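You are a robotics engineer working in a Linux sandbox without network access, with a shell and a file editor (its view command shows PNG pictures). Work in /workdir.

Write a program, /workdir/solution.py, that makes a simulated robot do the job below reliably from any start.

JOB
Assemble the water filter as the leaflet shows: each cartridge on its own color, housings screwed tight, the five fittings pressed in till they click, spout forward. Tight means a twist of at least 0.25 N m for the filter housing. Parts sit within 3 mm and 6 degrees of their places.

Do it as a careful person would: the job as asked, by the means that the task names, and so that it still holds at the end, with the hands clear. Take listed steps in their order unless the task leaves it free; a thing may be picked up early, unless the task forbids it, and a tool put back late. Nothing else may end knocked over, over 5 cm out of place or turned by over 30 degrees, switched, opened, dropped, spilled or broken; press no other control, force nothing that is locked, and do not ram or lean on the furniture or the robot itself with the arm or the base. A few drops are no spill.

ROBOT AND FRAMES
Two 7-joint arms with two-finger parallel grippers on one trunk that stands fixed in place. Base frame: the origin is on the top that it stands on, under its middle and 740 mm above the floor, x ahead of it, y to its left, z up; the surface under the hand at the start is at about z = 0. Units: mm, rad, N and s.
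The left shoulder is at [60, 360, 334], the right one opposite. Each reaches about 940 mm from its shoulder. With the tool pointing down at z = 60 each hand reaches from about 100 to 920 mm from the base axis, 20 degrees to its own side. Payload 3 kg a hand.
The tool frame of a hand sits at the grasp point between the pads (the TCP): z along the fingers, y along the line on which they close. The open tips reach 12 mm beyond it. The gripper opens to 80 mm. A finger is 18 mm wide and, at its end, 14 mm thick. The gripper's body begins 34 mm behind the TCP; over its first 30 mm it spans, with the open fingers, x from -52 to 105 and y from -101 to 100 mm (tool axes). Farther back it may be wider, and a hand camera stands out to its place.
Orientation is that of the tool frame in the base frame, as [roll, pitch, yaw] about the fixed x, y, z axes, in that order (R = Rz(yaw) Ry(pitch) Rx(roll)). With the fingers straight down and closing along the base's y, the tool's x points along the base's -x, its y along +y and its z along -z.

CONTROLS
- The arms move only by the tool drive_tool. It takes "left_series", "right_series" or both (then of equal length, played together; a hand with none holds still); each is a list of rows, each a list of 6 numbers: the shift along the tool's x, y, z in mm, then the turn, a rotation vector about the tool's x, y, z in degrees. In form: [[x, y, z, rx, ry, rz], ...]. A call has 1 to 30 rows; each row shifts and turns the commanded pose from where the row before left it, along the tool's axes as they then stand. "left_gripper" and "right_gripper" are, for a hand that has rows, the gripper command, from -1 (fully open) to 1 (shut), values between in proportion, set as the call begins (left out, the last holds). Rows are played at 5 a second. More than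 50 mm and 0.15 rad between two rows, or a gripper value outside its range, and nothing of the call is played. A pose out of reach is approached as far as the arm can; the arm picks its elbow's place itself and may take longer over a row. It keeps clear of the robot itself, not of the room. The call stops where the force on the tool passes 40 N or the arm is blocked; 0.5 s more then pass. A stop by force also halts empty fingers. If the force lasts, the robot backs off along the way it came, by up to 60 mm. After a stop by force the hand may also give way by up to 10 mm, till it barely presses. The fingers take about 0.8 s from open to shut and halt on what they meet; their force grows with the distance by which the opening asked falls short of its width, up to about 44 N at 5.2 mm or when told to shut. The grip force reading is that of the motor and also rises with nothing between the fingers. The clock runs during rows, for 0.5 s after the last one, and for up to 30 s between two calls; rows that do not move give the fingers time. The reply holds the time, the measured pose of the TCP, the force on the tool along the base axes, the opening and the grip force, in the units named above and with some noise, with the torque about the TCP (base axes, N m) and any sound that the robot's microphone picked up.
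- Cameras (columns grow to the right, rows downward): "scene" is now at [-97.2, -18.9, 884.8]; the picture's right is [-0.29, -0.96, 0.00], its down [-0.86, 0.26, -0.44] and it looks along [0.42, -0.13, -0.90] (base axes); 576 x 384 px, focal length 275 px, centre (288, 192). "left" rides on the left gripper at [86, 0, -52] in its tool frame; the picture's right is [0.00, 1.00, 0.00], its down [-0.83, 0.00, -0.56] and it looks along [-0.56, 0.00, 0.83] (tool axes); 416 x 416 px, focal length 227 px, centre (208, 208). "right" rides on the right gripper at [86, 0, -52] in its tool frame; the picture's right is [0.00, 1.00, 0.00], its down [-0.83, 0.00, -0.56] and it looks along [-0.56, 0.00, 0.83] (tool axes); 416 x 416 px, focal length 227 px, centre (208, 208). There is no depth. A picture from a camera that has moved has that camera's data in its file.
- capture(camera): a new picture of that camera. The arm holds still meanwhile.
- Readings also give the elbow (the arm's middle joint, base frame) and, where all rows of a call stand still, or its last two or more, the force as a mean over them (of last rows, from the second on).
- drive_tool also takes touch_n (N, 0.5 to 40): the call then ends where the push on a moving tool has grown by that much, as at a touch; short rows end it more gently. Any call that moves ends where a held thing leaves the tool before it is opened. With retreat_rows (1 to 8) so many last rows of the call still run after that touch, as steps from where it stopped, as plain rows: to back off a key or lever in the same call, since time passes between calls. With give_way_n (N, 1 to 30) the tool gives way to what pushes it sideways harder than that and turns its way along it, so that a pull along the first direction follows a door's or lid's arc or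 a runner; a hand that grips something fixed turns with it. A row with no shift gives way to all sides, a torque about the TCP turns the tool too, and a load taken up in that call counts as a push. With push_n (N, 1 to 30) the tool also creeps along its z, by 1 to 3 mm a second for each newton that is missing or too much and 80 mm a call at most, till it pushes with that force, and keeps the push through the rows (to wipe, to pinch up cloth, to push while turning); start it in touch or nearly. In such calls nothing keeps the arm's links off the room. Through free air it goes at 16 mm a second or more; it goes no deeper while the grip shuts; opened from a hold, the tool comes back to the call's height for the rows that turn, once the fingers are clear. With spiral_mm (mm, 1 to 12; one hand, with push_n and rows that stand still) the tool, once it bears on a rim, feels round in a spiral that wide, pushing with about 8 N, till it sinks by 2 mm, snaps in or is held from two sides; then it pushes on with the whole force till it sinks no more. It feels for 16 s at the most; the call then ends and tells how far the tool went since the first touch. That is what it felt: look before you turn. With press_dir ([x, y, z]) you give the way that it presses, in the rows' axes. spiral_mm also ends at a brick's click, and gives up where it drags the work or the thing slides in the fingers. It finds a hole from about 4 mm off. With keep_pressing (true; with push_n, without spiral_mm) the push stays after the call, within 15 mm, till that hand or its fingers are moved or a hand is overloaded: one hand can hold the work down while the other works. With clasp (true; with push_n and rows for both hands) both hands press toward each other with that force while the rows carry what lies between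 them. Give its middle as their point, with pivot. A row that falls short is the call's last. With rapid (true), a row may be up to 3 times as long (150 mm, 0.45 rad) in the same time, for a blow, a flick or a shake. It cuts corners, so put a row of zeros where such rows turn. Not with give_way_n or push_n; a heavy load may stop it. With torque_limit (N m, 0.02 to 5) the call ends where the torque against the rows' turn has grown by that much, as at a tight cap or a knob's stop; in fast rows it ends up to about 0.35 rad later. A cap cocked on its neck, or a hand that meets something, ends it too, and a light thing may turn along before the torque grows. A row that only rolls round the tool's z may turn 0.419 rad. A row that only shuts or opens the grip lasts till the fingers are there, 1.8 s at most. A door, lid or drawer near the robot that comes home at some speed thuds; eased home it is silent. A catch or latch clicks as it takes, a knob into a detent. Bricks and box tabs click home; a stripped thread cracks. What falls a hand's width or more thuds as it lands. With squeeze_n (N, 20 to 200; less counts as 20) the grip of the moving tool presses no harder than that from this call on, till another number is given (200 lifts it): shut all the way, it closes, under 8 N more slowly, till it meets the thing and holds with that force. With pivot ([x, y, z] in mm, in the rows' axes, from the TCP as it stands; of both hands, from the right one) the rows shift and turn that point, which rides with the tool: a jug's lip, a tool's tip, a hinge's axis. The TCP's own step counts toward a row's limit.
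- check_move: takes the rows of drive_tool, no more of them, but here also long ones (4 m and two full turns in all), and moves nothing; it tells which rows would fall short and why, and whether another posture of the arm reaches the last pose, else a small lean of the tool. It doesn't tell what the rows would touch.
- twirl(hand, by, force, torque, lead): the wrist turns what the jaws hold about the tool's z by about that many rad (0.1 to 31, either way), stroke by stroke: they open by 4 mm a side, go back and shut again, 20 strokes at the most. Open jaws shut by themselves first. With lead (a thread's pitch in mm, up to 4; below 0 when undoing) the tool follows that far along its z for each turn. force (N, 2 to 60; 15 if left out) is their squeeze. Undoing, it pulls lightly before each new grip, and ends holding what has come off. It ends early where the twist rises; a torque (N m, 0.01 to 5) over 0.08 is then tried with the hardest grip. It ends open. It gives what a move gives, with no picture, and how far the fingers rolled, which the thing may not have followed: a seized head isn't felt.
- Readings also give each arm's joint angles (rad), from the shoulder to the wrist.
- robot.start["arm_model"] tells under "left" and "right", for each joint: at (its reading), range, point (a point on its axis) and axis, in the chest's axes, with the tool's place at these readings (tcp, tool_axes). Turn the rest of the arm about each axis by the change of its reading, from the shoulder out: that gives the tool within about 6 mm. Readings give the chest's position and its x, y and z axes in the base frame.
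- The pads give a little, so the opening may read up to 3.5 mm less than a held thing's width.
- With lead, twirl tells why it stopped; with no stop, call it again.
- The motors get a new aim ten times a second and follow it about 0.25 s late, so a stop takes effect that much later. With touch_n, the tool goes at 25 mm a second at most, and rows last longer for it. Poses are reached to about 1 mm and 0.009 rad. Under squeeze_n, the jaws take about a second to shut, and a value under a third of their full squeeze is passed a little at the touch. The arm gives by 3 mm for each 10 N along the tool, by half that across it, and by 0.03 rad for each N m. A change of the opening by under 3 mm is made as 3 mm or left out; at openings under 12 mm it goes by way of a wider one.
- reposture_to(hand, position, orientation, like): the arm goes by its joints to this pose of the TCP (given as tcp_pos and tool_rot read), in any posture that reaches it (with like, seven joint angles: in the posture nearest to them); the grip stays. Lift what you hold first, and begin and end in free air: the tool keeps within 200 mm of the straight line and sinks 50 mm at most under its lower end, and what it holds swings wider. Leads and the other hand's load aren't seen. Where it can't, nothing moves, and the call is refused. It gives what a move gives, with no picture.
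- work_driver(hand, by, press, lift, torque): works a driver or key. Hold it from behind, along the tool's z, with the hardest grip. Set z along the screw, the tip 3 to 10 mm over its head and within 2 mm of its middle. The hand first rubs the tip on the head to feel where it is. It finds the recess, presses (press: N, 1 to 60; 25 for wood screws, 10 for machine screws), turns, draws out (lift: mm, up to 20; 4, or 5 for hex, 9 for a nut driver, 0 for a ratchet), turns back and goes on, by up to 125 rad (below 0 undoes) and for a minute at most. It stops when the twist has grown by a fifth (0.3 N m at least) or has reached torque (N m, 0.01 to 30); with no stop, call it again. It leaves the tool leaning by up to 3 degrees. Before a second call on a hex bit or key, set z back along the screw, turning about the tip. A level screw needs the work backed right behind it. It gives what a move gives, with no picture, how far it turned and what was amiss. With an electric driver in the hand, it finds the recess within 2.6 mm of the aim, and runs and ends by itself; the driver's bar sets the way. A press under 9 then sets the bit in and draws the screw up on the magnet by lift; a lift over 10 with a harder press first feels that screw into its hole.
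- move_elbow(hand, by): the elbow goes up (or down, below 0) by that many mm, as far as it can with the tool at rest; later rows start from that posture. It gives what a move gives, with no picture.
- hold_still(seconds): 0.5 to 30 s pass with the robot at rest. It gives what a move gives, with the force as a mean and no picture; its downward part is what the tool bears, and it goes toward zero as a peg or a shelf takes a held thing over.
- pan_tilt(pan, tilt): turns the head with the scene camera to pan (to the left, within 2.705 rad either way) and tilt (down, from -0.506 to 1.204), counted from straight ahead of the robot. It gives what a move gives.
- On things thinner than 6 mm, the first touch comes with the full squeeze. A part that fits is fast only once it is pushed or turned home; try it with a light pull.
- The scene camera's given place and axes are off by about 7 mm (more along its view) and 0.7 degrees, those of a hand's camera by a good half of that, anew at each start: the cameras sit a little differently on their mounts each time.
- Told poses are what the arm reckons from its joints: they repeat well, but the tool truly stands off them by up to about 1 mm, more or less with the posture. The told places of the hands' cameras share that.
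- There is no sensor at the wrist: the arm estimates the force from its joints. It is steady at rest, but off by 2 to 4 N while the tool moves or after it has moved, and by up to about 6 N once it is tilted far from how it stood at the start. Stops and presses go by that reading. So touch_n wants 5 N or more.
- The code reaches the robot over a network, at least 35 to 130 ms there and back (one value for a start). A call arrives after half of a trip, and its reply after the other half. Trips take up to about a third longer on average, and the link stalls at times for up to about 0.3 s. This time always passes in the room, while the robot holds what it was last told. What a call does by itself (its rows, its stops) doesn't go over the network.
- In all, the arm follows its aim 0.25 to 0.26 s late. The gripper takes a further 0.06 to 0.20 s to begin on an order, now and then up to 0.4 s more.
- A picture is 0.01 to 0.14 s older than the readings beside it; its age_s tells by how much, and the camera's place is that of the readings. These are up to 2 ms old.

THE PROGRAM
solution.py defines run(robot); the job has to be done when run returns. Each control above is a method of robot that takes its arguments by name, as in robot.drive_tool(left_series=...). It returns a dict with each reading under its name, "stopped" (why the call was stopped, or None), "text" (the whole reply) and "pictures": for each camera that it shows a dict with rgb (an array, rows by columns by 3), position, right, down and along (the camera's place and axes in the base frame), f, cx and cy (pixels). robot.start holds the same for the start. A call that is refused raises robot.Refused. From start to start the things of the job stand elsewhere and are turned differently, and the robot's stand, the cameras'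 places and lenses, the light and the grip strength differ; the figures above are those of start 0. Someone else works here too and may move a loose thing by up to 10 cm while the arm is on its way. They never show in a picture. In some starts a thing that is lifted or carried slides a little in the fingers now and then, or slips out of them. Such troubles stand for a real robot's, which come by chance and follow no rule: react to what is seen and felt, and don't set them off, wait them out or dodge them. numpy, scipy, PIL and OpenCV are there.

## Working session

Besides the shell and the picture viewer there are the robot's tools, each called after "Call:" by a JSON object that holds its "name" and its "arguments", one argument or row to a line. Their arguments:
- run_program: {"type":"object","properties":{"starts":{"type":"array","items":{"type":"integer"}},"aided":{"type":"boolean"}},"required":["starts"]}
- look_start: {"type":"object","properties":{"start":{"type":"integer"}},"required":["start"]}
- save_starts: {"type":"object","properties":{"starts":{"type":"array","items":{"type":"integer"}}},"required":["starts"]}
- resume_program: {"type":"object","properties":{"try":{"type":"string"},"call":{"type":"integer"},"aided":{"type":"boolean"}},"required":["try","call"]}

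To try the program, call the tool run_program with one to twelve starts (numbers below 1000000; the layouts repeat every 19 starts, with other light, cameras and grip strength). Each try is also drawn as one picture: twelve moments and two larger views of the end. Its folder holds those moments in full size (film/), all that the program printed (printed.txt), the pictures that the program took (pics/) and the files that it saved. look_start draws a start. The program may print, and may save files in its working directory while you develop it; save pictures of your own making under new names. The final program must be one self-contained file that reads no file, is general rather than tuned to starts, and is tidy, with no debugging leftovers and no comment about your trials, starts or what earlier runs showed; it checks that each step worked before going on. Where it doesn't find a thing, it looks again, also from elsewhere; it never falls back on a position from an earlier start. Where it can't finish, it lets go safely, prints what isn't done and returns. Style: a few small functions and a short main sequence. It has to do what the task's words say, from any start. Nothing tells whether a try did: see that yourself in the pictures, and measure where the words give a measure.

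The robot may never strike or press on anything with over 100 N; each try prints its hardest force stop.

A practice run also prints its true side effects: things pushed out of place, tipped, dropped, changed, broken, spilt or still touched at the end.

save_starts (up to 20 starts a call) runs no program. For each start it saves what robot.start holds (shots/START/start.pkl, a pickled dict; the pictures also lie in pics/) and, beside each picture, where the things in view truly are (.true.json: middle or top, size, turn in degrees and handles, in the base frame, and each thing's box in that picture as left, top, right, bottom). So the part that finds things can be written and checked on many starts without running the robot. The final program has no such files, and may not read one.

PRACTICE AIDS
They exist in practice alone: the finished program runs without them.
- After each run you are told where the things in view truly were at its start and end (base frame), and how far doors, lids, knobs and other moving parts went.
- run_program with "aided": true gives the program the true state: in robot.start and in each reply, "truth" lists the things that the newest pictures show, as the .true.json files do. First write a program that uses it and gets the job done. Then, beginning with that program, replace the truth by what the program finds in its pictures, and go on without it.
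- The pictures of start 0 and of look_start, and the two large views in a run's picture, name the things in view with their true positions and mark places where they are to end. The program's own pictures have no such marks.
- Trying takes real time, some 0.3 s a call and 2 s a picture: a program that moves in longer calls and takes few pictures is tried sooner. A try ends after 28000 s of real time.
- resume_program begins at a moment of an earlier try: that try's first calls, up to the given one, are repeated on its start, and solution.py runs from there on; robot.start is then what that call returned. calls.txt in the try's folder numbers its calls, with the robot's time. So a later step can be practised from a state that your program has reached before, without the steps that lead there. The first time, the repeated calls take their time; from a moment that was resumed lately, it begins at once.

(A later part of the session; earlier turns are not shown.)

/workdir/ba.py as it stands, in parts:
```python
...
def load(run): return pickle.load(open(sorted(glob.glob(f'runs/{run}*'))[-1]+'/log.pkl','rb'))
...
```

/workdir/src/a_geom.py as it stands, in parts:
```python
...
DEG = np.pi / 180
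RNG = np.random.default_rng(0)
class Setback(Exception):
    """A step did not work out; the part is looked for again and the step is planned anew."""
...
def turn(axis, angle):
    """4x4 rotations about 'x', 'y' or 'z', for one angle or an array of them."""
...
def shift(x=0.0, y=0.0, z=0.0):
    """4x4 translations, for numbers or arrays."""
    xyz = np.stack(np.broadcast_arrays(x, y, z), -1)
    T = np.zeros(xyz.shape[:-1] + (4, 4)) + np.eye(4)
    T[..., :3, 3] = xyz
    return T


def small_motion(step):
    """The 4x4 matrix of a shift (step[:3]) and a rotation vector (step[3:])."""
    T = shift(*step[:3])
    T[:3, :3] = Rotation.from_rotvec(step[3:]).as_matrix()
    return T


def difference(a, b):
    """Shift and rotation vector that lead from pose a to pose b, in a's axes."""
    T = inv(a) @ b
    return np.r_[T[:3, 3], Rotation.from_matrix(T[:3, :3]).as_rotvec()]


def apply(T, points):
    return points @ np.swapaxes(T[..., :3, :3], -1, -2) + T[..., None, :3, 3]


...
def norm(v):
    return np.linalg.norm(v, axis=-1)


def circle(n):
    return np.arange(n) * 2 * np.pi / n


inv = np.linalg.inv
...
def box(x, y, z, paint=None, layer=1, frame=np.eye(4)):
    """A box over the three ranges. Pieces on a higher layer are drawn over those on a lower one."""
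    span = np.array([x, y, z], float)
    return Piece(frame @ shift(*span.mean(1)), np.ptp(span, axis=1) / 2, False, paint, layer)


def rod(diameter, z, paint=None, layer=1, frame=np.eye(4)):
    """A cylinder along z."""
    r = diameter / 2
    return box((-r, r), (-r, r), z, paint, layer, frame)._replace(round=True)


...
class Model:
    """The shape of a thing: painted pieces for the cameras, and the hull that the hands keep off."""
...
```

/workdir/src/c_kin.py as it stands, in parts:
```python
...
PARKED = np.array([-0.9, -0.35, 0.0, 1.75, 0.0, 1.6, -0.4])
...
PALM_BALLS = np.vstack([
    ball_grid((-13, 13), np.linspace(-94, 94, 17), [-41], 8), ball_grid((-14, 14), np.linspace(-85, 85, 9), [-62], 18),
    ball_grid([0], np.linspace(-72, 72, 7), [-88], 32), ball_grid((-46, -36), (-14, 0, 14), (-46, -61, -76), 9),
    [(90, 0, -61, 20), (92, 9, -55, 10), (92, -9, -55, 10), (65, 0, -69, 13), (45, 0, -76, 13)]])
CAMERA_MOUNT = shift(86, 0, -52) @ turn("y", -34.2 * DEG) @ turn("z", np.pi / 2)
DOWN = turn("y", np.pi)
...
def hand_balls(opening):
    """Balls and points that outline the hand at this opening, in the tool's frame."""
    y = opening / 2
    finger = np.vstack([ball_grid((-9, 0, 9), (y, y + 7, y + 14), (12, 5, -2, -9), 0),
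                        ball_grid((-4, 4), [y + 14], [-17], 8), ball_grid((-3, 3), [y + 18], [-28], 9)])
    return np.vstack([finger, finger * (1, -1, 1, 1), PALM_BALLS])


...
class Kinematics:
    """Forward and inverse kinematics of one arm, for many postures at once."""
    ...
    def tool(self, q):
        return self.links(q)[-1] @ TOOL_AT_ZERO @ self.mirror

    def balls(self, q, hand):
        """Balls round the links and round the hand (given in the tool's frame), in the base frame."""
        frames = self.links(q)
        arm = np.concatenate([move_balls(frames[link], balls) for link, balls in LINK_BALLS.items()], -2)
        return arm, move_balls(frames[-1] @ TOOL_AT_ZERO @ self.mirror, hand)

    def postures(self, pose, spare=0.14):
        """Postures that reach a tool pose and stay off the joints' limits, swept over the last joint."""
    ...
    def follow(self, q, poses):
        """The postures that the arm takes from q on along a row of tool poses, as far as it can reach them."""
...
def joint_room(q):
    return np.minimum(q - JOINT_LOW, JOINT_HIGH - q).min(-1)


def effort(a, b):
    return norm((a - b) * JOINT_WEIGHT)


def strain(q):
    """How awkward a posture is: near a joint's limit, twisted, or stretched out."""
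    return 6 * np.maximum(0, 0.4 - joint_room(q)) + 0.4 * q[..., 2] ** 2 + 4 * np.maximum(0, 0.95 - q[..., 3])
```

```bash
cd /workdir && cat v/all.txt | head -120; cat ba.py; cat mont.py logm.py; ls runs runs/*6* v | head -120
```

```text
--- 0
   carbon cartridge [367, -55, 39] -110.0 0 
   filter base [255, -150, 32] -90.0 0 
   filter housing [395, -455, 63] -90.0 0 
   filter housing [429, -558, 39] -146.0 90 
   filter housing [434, -270, 29] 34.0 90 
   filter spout [244, -540, 74] -90.0 2 
   gray peg board [305, -455, 13] -90.0 0 
   inlet elbow [227, -452, 19] -91.0 90 
   mineral cartridge [316, 132, 49] 79.0 0 
   seal ring [174, 82, 21] -98.0 0 
   seal ring [186, 171, 21] -98.0 0 
   seal ring [198, 260, 21] -98.0 0 
   sediment cartridge [260, 186, 49] 95.0 0 
   tap knob [311, -421, 25] -89.0 90 
   water filter leaflet [595, -150, 133] -90.0 0 
--- 1
   carbon cartridge [490, 173, 39] 129.0 0 
   filter housing [415, 35, 29] 164.0 90 
   filter housing [442, -314, 33] -80.0 99 
   filter housing [518, -129, 37] -88.0 89 
   filter spout [294, -240, 74] -90.0 2 
   flush stopper [334, -324, 9] -133.0 83 
   gray peg board [355, -155, 13] -90.0 0 
   gray rib board [349, 502, 9] -86.0 0 
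   inlet elbow [220, -291, 19] 166.0 90 
   mineral cartridge [344, 480, 49] 50.0 0 
   pressure gauge [177, -41, 18] -128.0 0 
   red t-shirt [852, -188, 22] None None {'corners': [[747.0, -116.0, 15.0], [770.0, -265.0, 2.0], [932.0, -247.0, 10.0], [859.0, -73.0, 20.0]], 'top_z': 70.0, 'own_corners': [[801.0, -195.0, 5.0], [820.0, -186.0, 2.0], [890.0, -245.0, 1.0], [768.0, -110.0, 1.0]], 'lies_open': 0.23, 'neck': [900.0, -144.0, 2.0]}
   seal ring [251, 405, 21] -86.0 0 
   sediment cartridge [475, 475, 49] 33.0 0 
   tap knob [404, -94, 26] 40.0 0 
   water filter leaflet [639, 161, 133] -89.0 0 
--- 2
   carbon cartridge [435, 241, 39] 82.0 0 
   filter housing [408, -95, 39] -178.0 90 
   filter housing [462, -219, 39] -135.0 90 
   filter housing [494, -60, 38] -19.0 90 
   filter spout [300, -250, 74] -90.0 2 
   flush stopper [206, -81, 20] 127.0 82 
   folded blue t-shirt [884, 175, 31] 91.0 0 
   folded blue t-shirt [885, 184, 10] 89.0 0 
   gray rib board [326, 499, 9] -82.0 0 
   inlet elbow [149, -72, 9] 148.0 90 
   mineral cartridge [306, 541, 49] 50.0 0 
   pressure gauge [155, -180, 18] -1.0 0 
   red t-shirt [852, -188, 22] None None {'corners': [[747.0, -116.0, 15.0], [771.0, -264.0, 2.0], [932.0, -246.0, 10.0], [859.0, -73.0, 20.0]], 'top_z': 70.0, 'own_corners': [[801.0, -194.0, 5.0], [820.0, -186.0, 2.0], [890.0, -245.0, 1.0], [768.0, -109.0, 1.0]], 'lies_open': 0.23, 'neck': [900.0, -143.0, 2.0]}
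   sediment cartridge [350, 454, 49] -162.0 0 
   tap knob [319, -293, 26] 42.0 0 
   water filter leaflet [645, 150, 133] -90.0 0 
--- 3
   carbon cartridge [488, 269, 39] 43.0 0 
   filter base [305, 150, 32] -90.0 0 
   filter housing [417, -149, 39] 9.0 90 
   filter housing [489, -49, 38] -80.0 90 
   filter housing [534, -159, 35] 38.0 82 
   filter spout [294, -240, 74] -90.0 2 
   flush stopper [132, -227, 10] 120.0 82 
   gray peg board [355, -155, 13] -90.0 0 
   gray rib board [338, 486, 9] -94.0 0 
   inlet elbow [181, -72, 14] 171.0 90 
   mineral cartridge [369, 479, 49] 178.0 0 
   pressure gauge [172, -17, 18] -58.0 0 
   red t-shirt [852, -188, 22] None None {'corners': [[747.0, -116.0, 15.0], [771.0, -264.0, 2.0], [932.0, -246.0, 10.0], [859.0, -73.0, 20.0]], 'top_z': 70.0, 'own_corners': [[801.0, -194.0, 5.0], [820.0, -186.0, 2.0], [890.0, -245.0, 1.0], [768.0, -109.0, 1.0]], 'lies_open': 0.23, 'neck': [900.0, -143.0, 2.0]}
   sediment cartridge [451, 472, 49] -171.0 0 
   tap knob [467, -130, 25] -91.0 90 
   water filter leaflet [645, 150, 133] -90.0 0 
--- 4
   carbon cartridge [427, 152, 39] -134.0 0 
   filter housing [415, -233, 39] 0.0 90 
   filter housing [444, -3, 29] -9.0 90 
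   filter housing [483, -389, 38] -54.0 89 
   filter spout [294, -340, 74] -90.0 2 
   gray peg board [355, -255, 13] -90.0 0 
   gray rib board [352, 346, 9] -91.0 0 
   inlet elbow [152, -212, 9] -4.0 90 
   mineral cartridge [367, 546, 18] -2.0 90 
   pressure gauge [158, -167, 18] -127.0 180 
   seal ring [246, 257, 21] -91.0 0 
   seal ring [247, 347, 21] -91.0 0 
   seal ring [248, 437, 21] -91.0 0 
   sediment cartridge [490, 319, 49] 23.0 0 
   tap knob [371, -310, 26] 133.0 0 
   water filter leaflet [638, 44, 133] -90.0 0 
--- 5
   carbon cartridge [380, 335, 49] 140.0 0 
   filter base [305, 150, 32] -90.0 0 
   filter housing [435, 173, 29] -173.0 90 
   filter housing [489, -171, 39] -159.0 90 
   filter housing [516, -273, 38] -67.0 89 
   filter spout [296, -242, 74] -87.0 2 
   flush stopper [218, -292, 20] -31.0 82 
   gray peg board [353, -154, 13] -87.0 0 
   gray rib board [320, 456, 9] -87.0 0 
   inlet elbow [177, -126, 11] -109.0 101 
   mineral cartridge [349, 581, 49] -20.0 0 
   pressure gauge [277, -293, 28] 64.0 0 
   seal ring [219, 361, 21] -87.0 0 
   sediment cartridge [390, 460, 49] 41.0 0 
   tap knob [410, -143, 26] -124.0 0 
   water filter leaflet [611, 224, 133] -91.0 0 
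--- 6
   carbon cartridge [492, 307, 49] -170.0 0 
   filter base [305, 150, 32] -90.0 0 
   filter housing [441, 23, 29] -160.0 90 
   filter housing [503, -55, 38] 69.0 91 
   filter housing [516, -180, 39] -178.0 90 
   filter spout [294, -240, 74] -90.0 2 
   flush stopper [152, -192, 10] 55.0 82 
   gray rib board [345, 445, 9] -91.0 0 
   inlet elbow [203, -218, 19] 152.0 90 
   mineral cartridge [327, 635, 18] 180.0 90 
   pressure gauge [221, -320, 19] 178.0 90 
   seal ring [239, 356, 21] -91.0 0 
   seal ring [240, 446, 21] -91.0 0 
   sediment cartridge [464, 396, 49] 41.0 0 
   tap knob [361, -170, 25] -90.0 90 
   water filter leaflet [645, 150, 133] -90.0 0 
--- 7
   carbon cartridge [471, 232, 39] -67.0 0 
import pickle,numpy as np,cv2,sys,glob
from scipy.optimize import least_squares
from scipy.spatial.transform import Rotation as Rot
np.set_printoptions(precision=2,suppress=True,linewidth=170)
def load(run): return pickle.load(open(sorted(glob.glob(f'runs/{run}*'))[-1]+'/log.pkl','rb'))
def cam(p,x=np.zeros(6)):
    A=np.c_[p['right'],p['down'],p['along']]; u,_,v=np.linalg.svd(A); A=u@v
    return np.array(p['position'])+A@x[:3], A@Rot.from_rotvec(np.radians(x[3:6])).as_matrix()
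def rays(p,uv,x):
    o,A=cam(p,x); d=(uv+.5-[p['cx'],p['cy']])/p['f']
    if len(x)>6: d=d*(1+x[6]*(d**2).sum(1,keepdims=True)+x[7])
    d=np.c_[d,np.ones(len(d))]@A.T; return o,d/np.linalg.norm(d,axis=1,keepdims=True)
def proj(p,X,x):
    o,A=cam(p,x); d=(np.asarray(X)-o)@A; return d[...,:2]/d[...,2:]*p['f']+[p['cx']-.5,p['cy']-.5]
def calib(pics,n=6):
    s=cv2.SIFT_create(contrastThreshold=.015,enable_precise_upscale=True); m=np.full((416,416),255,np.uint8); m[270:]=0
    F=[s.detectAndCompute(cv2.cvtColor(p['rgb'],cv2.COLOR_RGB2GRAY),m) for p in pics]
    pairs=[]
    for i in range(len(pics)):
        for j in range(i):
            if np.linalg.norm(pics[i]['position']-pics[j]['position'])<15: continue
            ms=[a for a,b in cv2.BFMatcher().knnMatch(F[i][1],F[j][1],k=2) if a.distance<.72*b.distance]
            if ms: pairs.append((i,j,np.array([F[i][0][a.queryIdx].pt for a in ms]),np.array([F[j][0][a.trainIdx].pt for a in ms])))
    def res(x):
        out=[]
        for i,j,a,b in pairs:
            o,d=rays(pics[i],a,x);o2,d2=rays(pics[j],b,x);t=(o2-o)/np.linalg.norm(o2-o)
            out.append(np.cross(d,d2)@t*227/np.sqrt((np.cross(t,d)**2).sum(1)+(np.cross(t,d2)**2).sum(1)))
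        return np.r_[np.concatenate(out),x[:3]/100]
    x=np.zeros(n); lim=np.array([12,12,12,2,2,2,.1,.1])[:n]
    for fs,gate in ((2,9),(.7,3),(.3,1.5)):
        e=np.abs(res(x)); k=0; new=[]
        for i,j,a,b in pairs:
            ok=e[k:k+len(a)]<gate; k+=len(a)
            if ok.sum()>4: new.append((i,j,a[ok],b[ok]))
        pairs=new
        r=least_squares(res,x,loss='cauchy',f_scale=fs,bounds=(-lim,lim)); x=r.x
    print([(i,j,len(a)) for i,j,a,b in pairs])
    e=np.abs(res(x)); print('cal',x,'n',len(e),(e<.6).sum(),'med',np.median(e[e<2]), 'sd',np.sqrt(np.diag(np.linalg.inv(r.jac.T@r.jac)))*.25)
    return x
def tri(obs,x):
    A=np.zeros((3,3));b=np.zeros(3)
    for p,uv in obs:
        o,d=rays(p,np.array([uv],float),x);M=np.eye(3)-np.outer(d[0],d[0]);A+=M;b+=M@o
    return np.linalg.solve(A,b)
def side(p,x,O,ex,ey,rx,ry,s=10,grid=5):
    "rectified view of the plane through O"
    U,V=np.meshgrid(np.arange(rx[0]*s,rx[1]*s)/s,np.arange(ry[1]*s,ry[0]*s,-1)/s)
    uv=proj(p,np.array(O)+U[...,None]*np.array(ex)+V[...,None]*np.array(ey),x).astype('f4')
    im=cv2.remap(p['rgb'][...,::-1].copy(),uv[...,0],uv[...,1],cv2.INTER_CUBIC)
    for u in range(-300,300,grid):
        for v in range(-300,300,grid):
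            cv2.circle(im,(int((u-rx[0])*s),int((ry[1]-v)*s)),2 if u*v==0 else 1,(255,0,255) if u%(2*grid)==0 and v%(2*grid)==0 else (0,255,255),-1)
    return im
if __name__=='__main__':
    log=load(sys.argv[1]); pics=[e['pic'] for e in log if e['cam']==sys.argv[2]]
    print(calib(pics,8)[6:]*100); x=calib(pics); np.save(f'cal_{sys.argv[1]}_{sys.argv[2]}.npy',x)
import sys,cv2,numpy as np
def mont(files,out,cols=3,scale=1.0,rot=False):
    ims=[]
    for f in files:
        im=cv2.imread(f) if isinstance(f,str) else f
        if rot: im=np.ascontiguousarray(im[::-1,::-1])
        im=cv2.resize(im,None,fx=scale,fy=scale,interpolation=cv2.INTER_CUBIC)
        if isinstance(f,str): cv2.putText(im,f.split('/')[-1],(4,14),0,.5,(0,255,255),1)
        ims.append(im)
    h=max(i.shape[0] for i in ims); w=max(i.shape[1] for i in ims)
    rows=(len(ims)+cols-1)//cols
    M=np.zeros((rows*h,cols*w,3),np.uint8)
    for k,i in enumerate(ims): M[k//cols*h:k//cols*h+i.shape[0],k%cols*w:k%cols*w+i.shape[1]]=i
    cv2.imwrite(out,M)
if __name__=='__main__':
    mont(sys.argv[5:],sys.argv[1],int(sys.argv[2]),float(sys.argv[3]),sys.argv[4]=='1')
import sys,pickle,glob,numpy as np,cv2
from mont import mont
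# logm.py run out cols scale tags...
run=sorted(glob.glob(f'runs/{sys.argv[1]}*'))[-1]
log=pickle.load(open(run+'/log.pkl','rb'))
ims=[]
for i,e in enumerate(log):
    if len(sys.argv)>5 and e['tag'] not in sys.argv[5:] and str(i) not in sys.argv[5:]: continue
    im=np.ascontiguousarray(e['pic']['rgb'][...,::-1] if e['cam']=='scene' else e['pic']['rgb'][::-1,::-1,::-1])
    cv2.putText(im,f"{i} {e['tag']}",(4,14),0,.45,(0,255,255),1); ims.append(im)
mont(ims,sys.argv[2],int(sys.argv[3]),float(sys.argv[4]))
runs:
002_start10
003_start9
004_start10
005_start11
006_start8

runs/006_start8:
calls.txt
film
film.png
log.pkl
pics
printed.txt
solution.py

v:
a.png
all.txt
b.png
s0.png
sc0.png
sc1.png
```

View /workdir/start0/pics/000_scene.png

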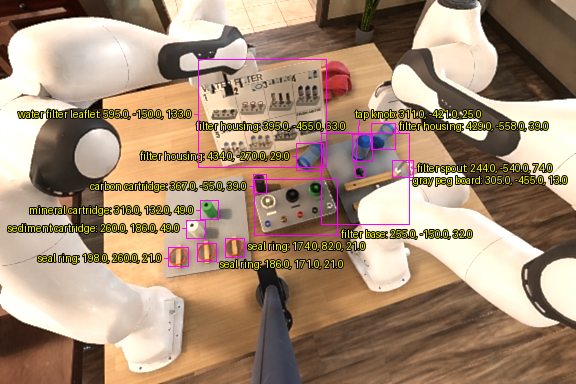

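```bash
cd /workdir && python logm.py 004 v/a.png 4 0.9 && python logm.py 006 v/b.png 5 0.75 0 1 2 3 19 20 21 22 37 38 39 && python - <<'E'
import pickle
for r in ('004_start10','005_start11','006_start8'):
    log=pickle.load(open(f'runs/{r}/log.pkl','rb'))
    print(r,[(i,e['tag'],e['cam'][0]) for i,e in enumerate(log)])
E
```

```text
004_start10 [(0, 'base', 'r'), (1, 'base', 'r'), (2, 'base', 'r'), (3, 'base', 'r'), (4, 'base', 'r'), (5, 'gauge', 'r'), (6, 'gauge', 'r'), (7, 'gauge', 'r'), (8, 'knob', 'r'), (9, 'knob', 'r'), (10, 'knob', 'r'), (11, 'hand', 'r'), (12, 'hand', 'r'), (13, 'hand', 'l'), (14, 'hand', 'l'), (15, '', 's')]
005_start11 [(0, 'base', 'l'), (1, 'base', 'l'), (2, 'base', 'l'), (3, 'base', 'l'), (4, 'base', 'l'), (5, 'ring', 'l'), (6, 'ring', 'l'), (7, 'ring', 'l'), (8, 'ring', 'l'), (9, 'ring', 'l'), (10, 'ring', 'l'), (11, 'ring', 'l'), (12, 'cart', 'l'), (13, 'cart', 'l'), (14, 'cart', 'l'), (15, 'cart', 'l'), (16, 'cart', 'l'), (17, 'cart', 'l'), (18, 'base', 'r'), (19, 'base', 'r'), (20, 'base', 'r'), (21, 'hous', 'r'), (22, 'hous', 'r'), (23, 'hous', 'r'), (24, 'hous', 'r'), (25, 'hous', 'r'), (26, 'hous', 'r'), (27, 'hous', 'r'), (28, 'hous', 'r')]
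006_start8 [(0, 'base', 'l'), (1, 'base', 'l'), (2, 'ring', 'l'), (3, 'ring', 'l'), (4, 'ring', 'l'), (5, 'ring', 'l'), (6, 'ring', 'l'), (7, 'ring', 'l'), (8, 'ring', 'l'), (9, 'ring', 'l'), (10, 'ring', 'l'), (11, 'ring', 'l'), (12, 'ring', 'l'), (13, 'ring', 'l'), (14, 'ring', 'l'), (15, 'ring', 'l'), (16, 'ring', 'l'), (17, 'base', 'r'), (18, 'base', 'r'), (19, 'stopper', 'r'), (20, 'stopper', 'r'), (21, 'elbow', 'r'), (22, 'elbow', 'r'), (23, 'knob', 'r'), (24, 'knob', 'r'), (25, 'knob', 'r'), (26, 'knob', 'l'), (27, 'knob', 'r'), (28, 'knob', 'r'), (29, 'knob', 'r'), (30, 'gauge', 'r'), (31, 'gauge', 'r'), (32, 'gauge', 'r'), (33, 'gauge', 'l'), (34, 'gauge', 'r'), (35, 'gauge', 'r'), (36, 'gauge', 'r'), (37, 'spout', 'r'), (38, 'spout', 'r'), (39, 'spout', 'r')]
```

View /workdir/v/a.png

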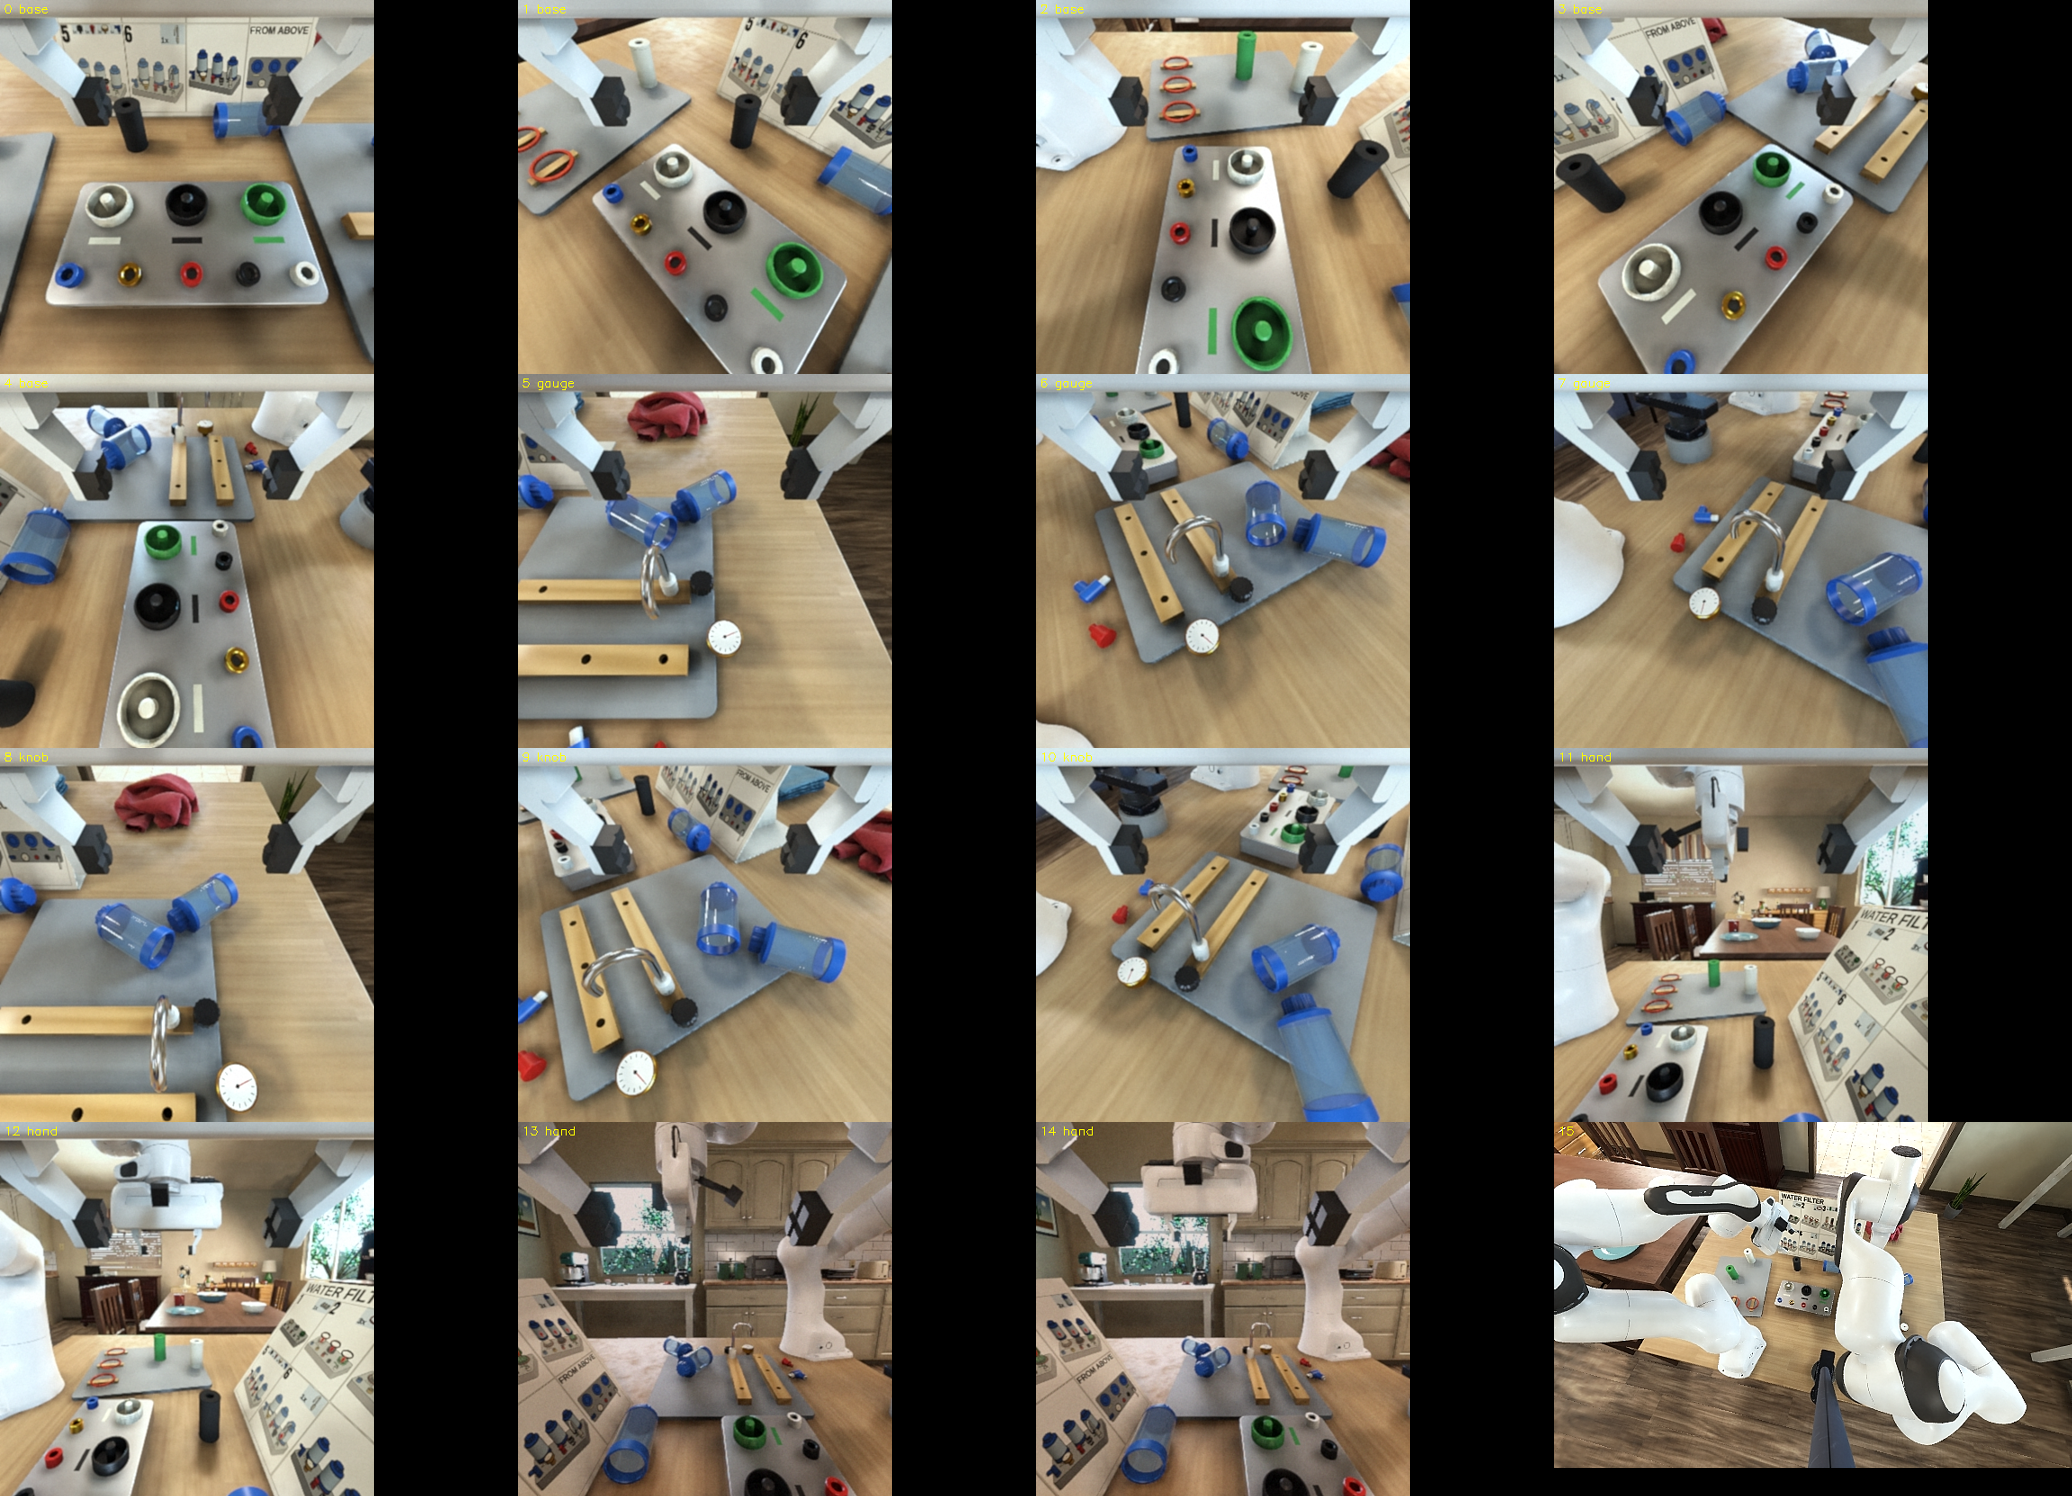

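View /workdir/v/b.png

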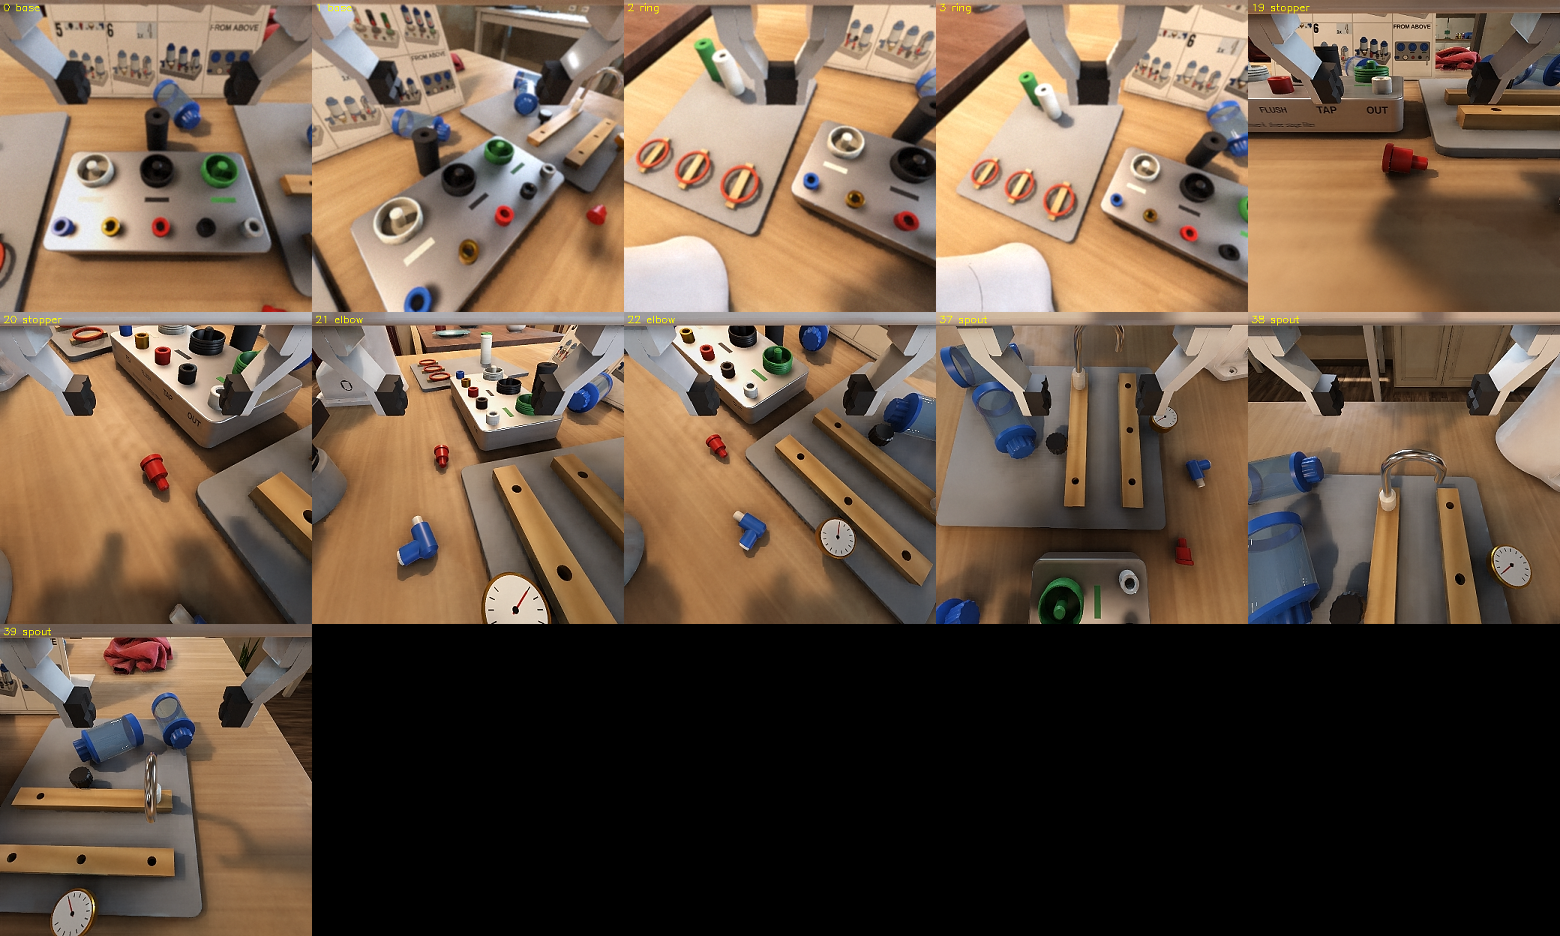

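```bash
cd /workdir && python - <<'E'
import pickle
log=pickle.load(open('runs/004_start10/log.pkl','rb'))
seen={}
for e in log:
    for t in e['truth'] or []: seen[(t['name'],str(t.get('centre')))]=t
for t in seen.values(): print(str(t)[:330])
print({k:(v if k!='rgb' else v.shape) for k,v in log[0]['pic'].items()})
E
grep -E "gauge|knob|stopper|elbow" v/all.txt | awk '{print $1,$2,$NF}' | sort | uniq -c; grep housing v/all.txt | awk '{print $NF}' | sort -n | uniq -c | tr '\n' ' '; tail -30 runs/006_start8/calls.txt | cut -c1-200 | head -8
```

```text
{'name': 'sediment cartridge', 'centre': [464.0, 478.0, 49.0], 'size': [38.0, 38.0, 78.0], 'yaw': 161.0, 'tilt': 0, 'foot_top_z': [10.0, 88.0]}
{'name': 'carbon cartridge', 'centre': [476.0, 233.0, 39.0], 'size': [38.0, 38.0, 78.0], 'yaw': -179.0, 'tilt': 0, 'foot_top_z': [0.0, 78.0]}
{'name': 'mineral cartridge', 'centre': [352.0, 525.0, 49.0], 'size': [38.0, 38.0, 78.0], 'yaw': 168.0, 'tilt': 0, 'foot_top_z': [10.0, 88.0]}
{'name': 'filter housing', 'centre': [506.0, 49.0, 29.0], 'size': [57.0, 57.0, 105.0], 'yaw': -86.0, 'tilt': 90, 'foot_top_z': [0.0, 57.0]}
{'name': 'filter housing', 'centre': [430.0, -183.0, 39.0], 'size': [57.0, 57.0, 105.0], 'yaw': -33.0, 'tilt': 90, 'foot_top_z': [0.0, 77.0]}
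{'name': 'filter housing', 'centre': [479.0, -279.0, 38.0], 'size': [57.0, 57.0, 105.0], 'yaw': 38.0, 'tilt': 89, 'foot_top_z': [4.0, 72.0]}
{'name': 'inlet elbow', 'centre': [161.0, -162.0, 9.0], 'size': [34.0, 18.0, 41.0], 'yaw': -63.0, 'tilt': 90, 'foot_top_z': [-1.0, 18.0]}
{'name': 'pressure gauge', 'centre': [260.0, -304.0, 18.0], 'size': [38.0, 38.0, 35.0], 'yaw': 66.0, 'tilt': 0, 'foot_top_z': [0.0, 35.0]}
{'name': 'flush stopper', 'centre': [157.0, -234.0, 9.0], 'size': [22.0, 22.0, 32.0], 'yaw': 177.0, 'tilt': 83, 'foot_top_z': [-6.0, 24.0]}
{'name': 'tap knob', 'centre': [325.0, -279.0, 26.0], 'size': [30.0, 30.0, 32.0], 'yaw': 86.0, 'tilt': 0, 'foot_top_z': [10.0, 42.0]}
{'name': 'filter spout', 'centre': [294.0, -240.0, 74.0], 'size': [19.0, 66.0, 122.0], 'yaw': -90.0, 'tilt': 2, 'foot_top_z': [12.0, 136.0]}
{'name': 'filter base', 'centre': [305.0, 150.0, 32.0], 'size': [260.0, 136.0, 63.0], 'yaw': -90.0, 'tilt': 0, 'foot_top_z': [0.0, 63.0]}
{'name': 'gray rib board', 'centre': [317.0, 490.0, 9.0], 'size': [280.0, 330.0, 18.0], 'yaw': -81.0, 'tilt': 0, 'foot_top_z': [0.0, 18.0]}
{'name': 'water filter leaflet', 'centre': [645.0, 150.0, 133.0], 'size': [420.0, 193.0, 265.0], 'yaw': -90.0, 'tilt': 0, 'foot_top_z': [0.0, 265.0]}
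{'name': 'gray peg board', 'centre': [355.0, -155.0, 13.0], 'size': [280.0, 330.0, 26.0], 'yaw': -90.0, 'tilt': 0, 'foot_top_z': [0.0, 26.0]}
{'name': 'seal ring', 'centre': [213.0, 474.0, 21.0], 'size': [59.0, 58.0, 5.0], 'yaw': -81.0, 'tilt': 0, 'foot_top_z': [18.0, 23.0]}
{'name': 'seal ring', 'centre': [227.0, 385.0, 21.0], 'size': [59.0, 58.0, 5.0], 'yaw': -81.0, 'tilt': 0, 'foot_top_z': [18.0, 23.0]}
{'name': 'seal ring', 'centre': [199.0, 563.0, 21.0], 'size': [59.0, 58.0, 5.0], 'yaw': -81.0, 'tilt': 0, 'foot_top_z': [18.0, 23.0]}
{'position': array([226.3, 151.3, 242.8]), 'right': array([ 0.001 ,  1.    , -0.0025]), 'down': array([8.278e-01, 6.000e-04, 5.611e-01]), 'along': array([ 0.5611, -0.0027, -0.8278]), 'f': 226.6, 'cx': 208.0, 'cy': 208.0, 'age_s': 0.034, 'rgb': (416, 416, 3)}
      1 flush stopper 180
      7 flush stopper 82
      6 flush stopper 83
      1 flush stopper 99
      1 inlet elbow 101
      1 inlet elbow 64
     15 inlet elbow 90
     14 pressure gauge 0
      1 pressure gauge 180
      1 pressure gauge 55
      1 pressure gauge 90
     14 tap knob 0
      2 tap knob 180
      3 tap knob 90
      2 0       1 82       1 88       5 89      44 90       1 91       1 99       1 102       1 109 91 120.3 s drive_tool
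92 121.1 s drive_tool
93 121.1 s capture
94 121.9 s drive_tool
95 123.8 s drive_tool
96 125.4 s drive_tool
97 125.4 s capture
98 128.0 s drive_tool
```

```bash
cd /workdir && cat > src/e_robot.py <<'E'
# ---------------------------------------------------------------- moving the arms

class Thing:
    def __init__(self, name, model, pose=None):
        self.name, self.model, self.pose = name, model, pose
        self.seat = None            # where a part belongs
        self.done = False
        self.views = []             # the pictures that show it where it is now

    def middle(self):
        return apply(self.pose, self.model.middle[None])[0]


class Cell:
    """The robot with its latest readings, and everything that is known to stand around it."""

    def __init__(self, robot):
        self.robot, self.reply = robot, robot.start
        self.arms = [Arm(self, side) for side in ("left", "right")]
        self.things = [Thing("pole", POLE, shift())] + [Thing("pedestal", PEDESTAL, shift(60, y)) for y in (360, -360)]

    def call(self, control, **arguments):
        try:
            self.reply = getattr(self.robot, control)(**arguments)
        except self.robot.Refused as refusal:
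            raise Setback(f"{control} was refused: {refusal}")
        return self.reply

    def distance(self, balls, skip=()):
        """How far each ball is from the table and the things on it."""
        gaps = [t.model.distance(t.pose, balls) for t in self.things if t.pose is not None and t not in skip]
        return np.min(gaps + [balls[..., 2] - balls[..., 3]], 0)


def ball_gap(a, b):
    return (norm(a[..., :, None, :3] - b[..., None, :, :3]) - a[..., :, None, 3] - b[..., None, :, 3]).min((-1, -2))


def straight(a, b, step=20.0, angle=0.1):
    """Poses along the straight line from a to b, a itself left out."""
    d = difference(a, b)
    n = int(max(norm(d[:3]) / step, norm(d[3:]) / angle)) + 1
    return [a @ small_motion(d * i / n) for i in range(1, n + 1)]


class Arm:
    def __init__(self, cell, side):
        self.cell, self.side, self.kin = cell, side, Kinematics(side)
        self.camera_error = np.zeros(6)
        self.load = np.zeros((0, 4))        # balls round what the hand carries, in the tool's frame

    def read(self, name):
        return np.array(self.cell.reply[f"{self.side}_{name}"], float)

    @property
    def q(self):
        return self.read("joint angles")

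    @property
    def pose(self):
        T = shift(*self.read("tcp_pos"))
        T[:3, :3] = Rotation.from_euler("xyz", self.read("tool_rot")).as_matrix()
        return T

    @property
    def other(self):
        return next(arm for arm in self.cell.arms if arm is not self)

    def outline(self):
        return np.vstack([hand_balls(self.read("opening")), self.load])

    def room(self, q, hand, other_q=PARKED, skip=()):
        """The free room round the links and round the hand, for each posture."""
        links, hand = self.kin.balls(q, hand)
        fixed = np.vstack(self.other.kin.balls(other_q, PALM_BALLS[::4]))
        ends = np.concatenate([links[..., 14:, :], hand[..., ::3, :]], -2)
        robot = np.minimum(np.minimum(ball_gap(links, fixed), ball_gap(ends, fixed) - 20), ball_gap(ends, links[..., :7, :]))
        return np.minimum(self.cell.distance(links[..., 3:, :], skip).min(-1), robot), self.cell.distance(hand, skip).min(-1)

    def route(self, goal):
        """Postures to pass through on a free way to the goal."""
        start, hand = self.q, self.outline()
        nodes = [start, goal, PARKED]
        for q in (start, goal):
            nodes += list(self.kin.follow(q, shift(z=np.arange(30, 250, 30)) @ self.kin.tool(q))[1::2])
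        blends = np.array(nodes)[RNG.integers(len(nodes), size=(60, 2))].mean(1)
        nodes = np.vstack([nodes, blends + RNG.normal(0, 0.3, blends.shape)])
        room = np.minimum(*self.room(nodes, hand, self.other.q))
        keep = (np.arange(len(nodes)) < 2) | ((room > 20) & (joint_room(nodes) > 0.15))
        nodes, room = nodes[keep], room[keep]
        cost = effort(nodes[:, None], nodes) + 0.6
        while True:
            lengths, previous = dijkstra(cost, indices=1, return_predecessors=True)
            if np.isinf(lengths[0]):
                raise Setback("there is no free way for the arm")
            path = [0]
            while path[-1] != 1:
                path.append(previous[path[-1]])
            for a, b in zip(path, path[1:]):
                way = np.linspace(nodes[a], nodes[b], int(effort(nodes[a], nodes[b]) / 0.06) + 3)
                tcp = self.kin.tool(way)[:, :3, 3]
                needed = np.minimum(room[a] + norm(tcp - tcp[0]) / 6, room[b] + norm(tcp - tcp[-1]) / 6).clip(None, 30) - 3
                stray = norm(tcp - np.linspace(tcp[0], tcp[-1], len(tcp))).max()
                if stray > 170 or tcp[:, 2].min() < min(tcp[0, 2], tcp[-1, 2]) - 35 \
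                        or (np.minimum(*self.room(way, hand, self.other.q)) < needed).any():
                    cost[a, b] = cost[b, a] = 0
                    break
            else:
                return nodes[path[1:]]

    def travel(self, goal):
        """Go to a posture through free air, with the other arm parked."""
        if goal is not PARKED and effort(self.other.q, PARKED) > 0.3:
            self.other.travel(PARKED)
        for _ in range(3):
            for q in self.route(goal):
                T = self.kin.tool(q)
                reply = self.cell.call("reposture_to", hand=self.side, position=T[:3, 3].tolist(), like=q.tolist(),
                                       orientation=Rotation.from_matrix(T[:3, :3]).as_euler("xyz").tolist())
                if reply["stopped"]:
                    raise Setback(f"the arm was stopped on its way: {reply['stopped']}")
                if effort(self.q, q) > 0.25:
                    break
            else:
                return
        raise Setback("the arm does not take the planned posture")

    def rows(self, rows, opening=None, **options):
        if opening is not None:
            options[f"{self.side}_gripper"] = float(1 - opening / 40)
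        return self.cell.call("drive_tool", **{f"{self.side}_series": np.asarray(rows, float).tolist()}, **options)

    def slide(self, goal, step=25.0, **options):
        """Move the tool along a straight line. Returns False if it was stopped on the way."""
        poses = [self.pose] + straight(self.pose, goal, step)
        rows = [difference(a, b) / (1, 1, 1, DEG, DEG, DEG) for a, b in zip(poses, poses[1:])]
        return not any(self.rows(rows[i:i + 30], **options)["stopped"] for i in range(0, len(rows), 30))

    def grip(self, opening, **options):
        self.rows(np.zeros((2, 6)), opening, **options)
        return self.read("opening")

    def capture(self):
        return View(self.cell.robot.capture(camera=self.side)["pictures"][self.side], self)


E
cat > src/b_models.py <<'E'
# ---------------------------------------------------------------- the things
# A part's z is up when it is assembled, and its origin is the middle of its lower end.

POLE = Model([rod(120, (0, 110)), box((0, 88), (-60, 60), (0, 110)), rod(56, (0, 1000)), box((-180, 60), (-90, 90), (800, 1000))])
PEDESTAL = Model([rod(172, (0, 40)), rod(140, (0, 250)), box((-160, 0), (-95, 95), (0, 130))])

E
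cat > x_collect.py <<'E'
import pickle,time
np.set_printoptions(precision=2,suppress=True,linewidth=170)
class View:
    def __init__(s,pic,arm): pass
LOG=[]
def cap(cell,cam,tag):
    r=cell.robot.capture(camera=cam)
    LOG.append(dict(tag=tag,cam=cam,pic=r['pictures'][cam],pose={a.side:a.pose for a in cell.arms},q={a.side:a.q for a in cell.arms},op={a.side:float(a.read('opening')) for a in cell.arms},truth=r.get('truth')))
    note(cell,r)
TR={}
def note(cell,r):
    for t in r.get('truth') or []:
        if 'size' not in t or t.get('yaw') is None: continue
        key=(t['name'],tuple(np.round(np.array(t['centre'])/12)))
        if any(k[0]==t['name'] and norm(np.array(v['centre'])-t['centre'])<15 for k,v in TR.items()): continue
        TR[key]=t; s=np.array(t['size'])/2; c=t['centre']
        if t['tilt']>10: m=Model([rod(2*norm(s[1:]),(-c[2],s[0]+3))])
        else: m=Model([box((-s[0],s[0]),(-s[1],s[1]),(-s[2],s[2]))])
        cell.things.append(Thing(t['name'],m,shift(*c)@turn('z',t['yaw']*DEG)))
def view_pose(target,yaw,tilt,dist):
    R=turn('z',yaw)@turn('y',tilt)@DOWN
    return shift(*target)@R@turn('y',-34.2*DEG)@turn('z',np.pi/2)@shift(z=-dist)@inv(CAMERA_MOUNT)
def goto(cell,arms,poses,extra=None):
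    c=[]
    for a in arms:
        for k,T in enumerate(poses):
            q=a.kin.postures(T,.2)
            if len(q):
                cost=effort(q,a.q)+strain(q)+(0 if extra is None else extra[k])+(3 if effort(a.other.q,PARKED)>.3 else 0)
                for i in np.argsort(cost)[:12:3]: c.append((cost[i],a,q[i],k))
    for cost,a,q,k in sorted(c,key=lambda x:x[0]):
        if min(a.room(q,a.outline()))>28:
            t=time.time(); t0=cell.reply['time']; a.travel(q); print(a.side,'cost %.1f dq %.2f sim %.1f real %.1f'%(cost,effort(a.q,q),cell.reply['time']-t0,time.time()-t),np.round(difference(a.pose,poses[k]),3)); return a,k
    print('none'); return None,None
def run(robot):
    cell=Cell(robot); note(cell,robot.start); L,R=cell.arms
    LOG.append(dict(tag='start',cam='scene',pic=robot.start['pictures']['scene'],truth=robot.start['truth']))
    roof=Thing('roof',Model([box((150,760),(-700,700),(0,140)),box((480,760),(-450,450),(0,262))]),shift()); cell.things.append(roof)
    try:
        for a in (R,L): a.travel(PARKED)
        cell.call('pan_tilt',pan=0,tilt=1.1); cap(cell,'scene','scene')
        for a,ys in ((R,(-520,-300,-80)),(L,(80,300,520))):
            for y in ys:
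                goto(cell,[a],[view_pose((370,y,0),0,-20*DEG,440)]); cap(cell,a.side,'survey')
        cell.things.remove(roof)
        base=[t for t in TR.values() if 'base' in t['name']][0]
        for a in (L,R):
            for yaw,tilt in ((0,0),(-80,-15),(80,-15)):
                b,k=goto(cell,[a],[view_pose(base['centre'],(yaw+d)*DEG,tilt*DEG,230) for d in (0,-20,20,-40,40)],[0,1,1,2,2])
                if b: cap(cell,a.side,'base')
            todo=[t for t in TR.values() if any(k in t['name'] for k in ('cartr','hous','elbow','gauge','stopper','knob','spout','ring'))]
        for t in sorted(todo,key=lambda t:t['centre'][1]):
            yaws=circle(12); used=[]
            for i in range(1 if any(k in t['name'] for k in ('ring','cartr')) else 2):
                extra=np.array([5*sum(max(0,np.cos(y-u)) for u in used) for y in yaws])
                b,k=goto(cell,cell.arms,[view_pose(t['centre'],y,0 if i else 10*DEG,190 if t['size'][2]>50 else 150) for y in yaws],extra)
                if b: used.append(yaws[k]); cap(cell,b.side,t['name'])
    finally:
        pickle.dump(LOG,open('log.pkl','wb'))
E
cat src/a_geom.py src/b_models.py src/c_kin.py src/e_robot.py x_collect.py > solution.py
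```

```text
(no output)
```

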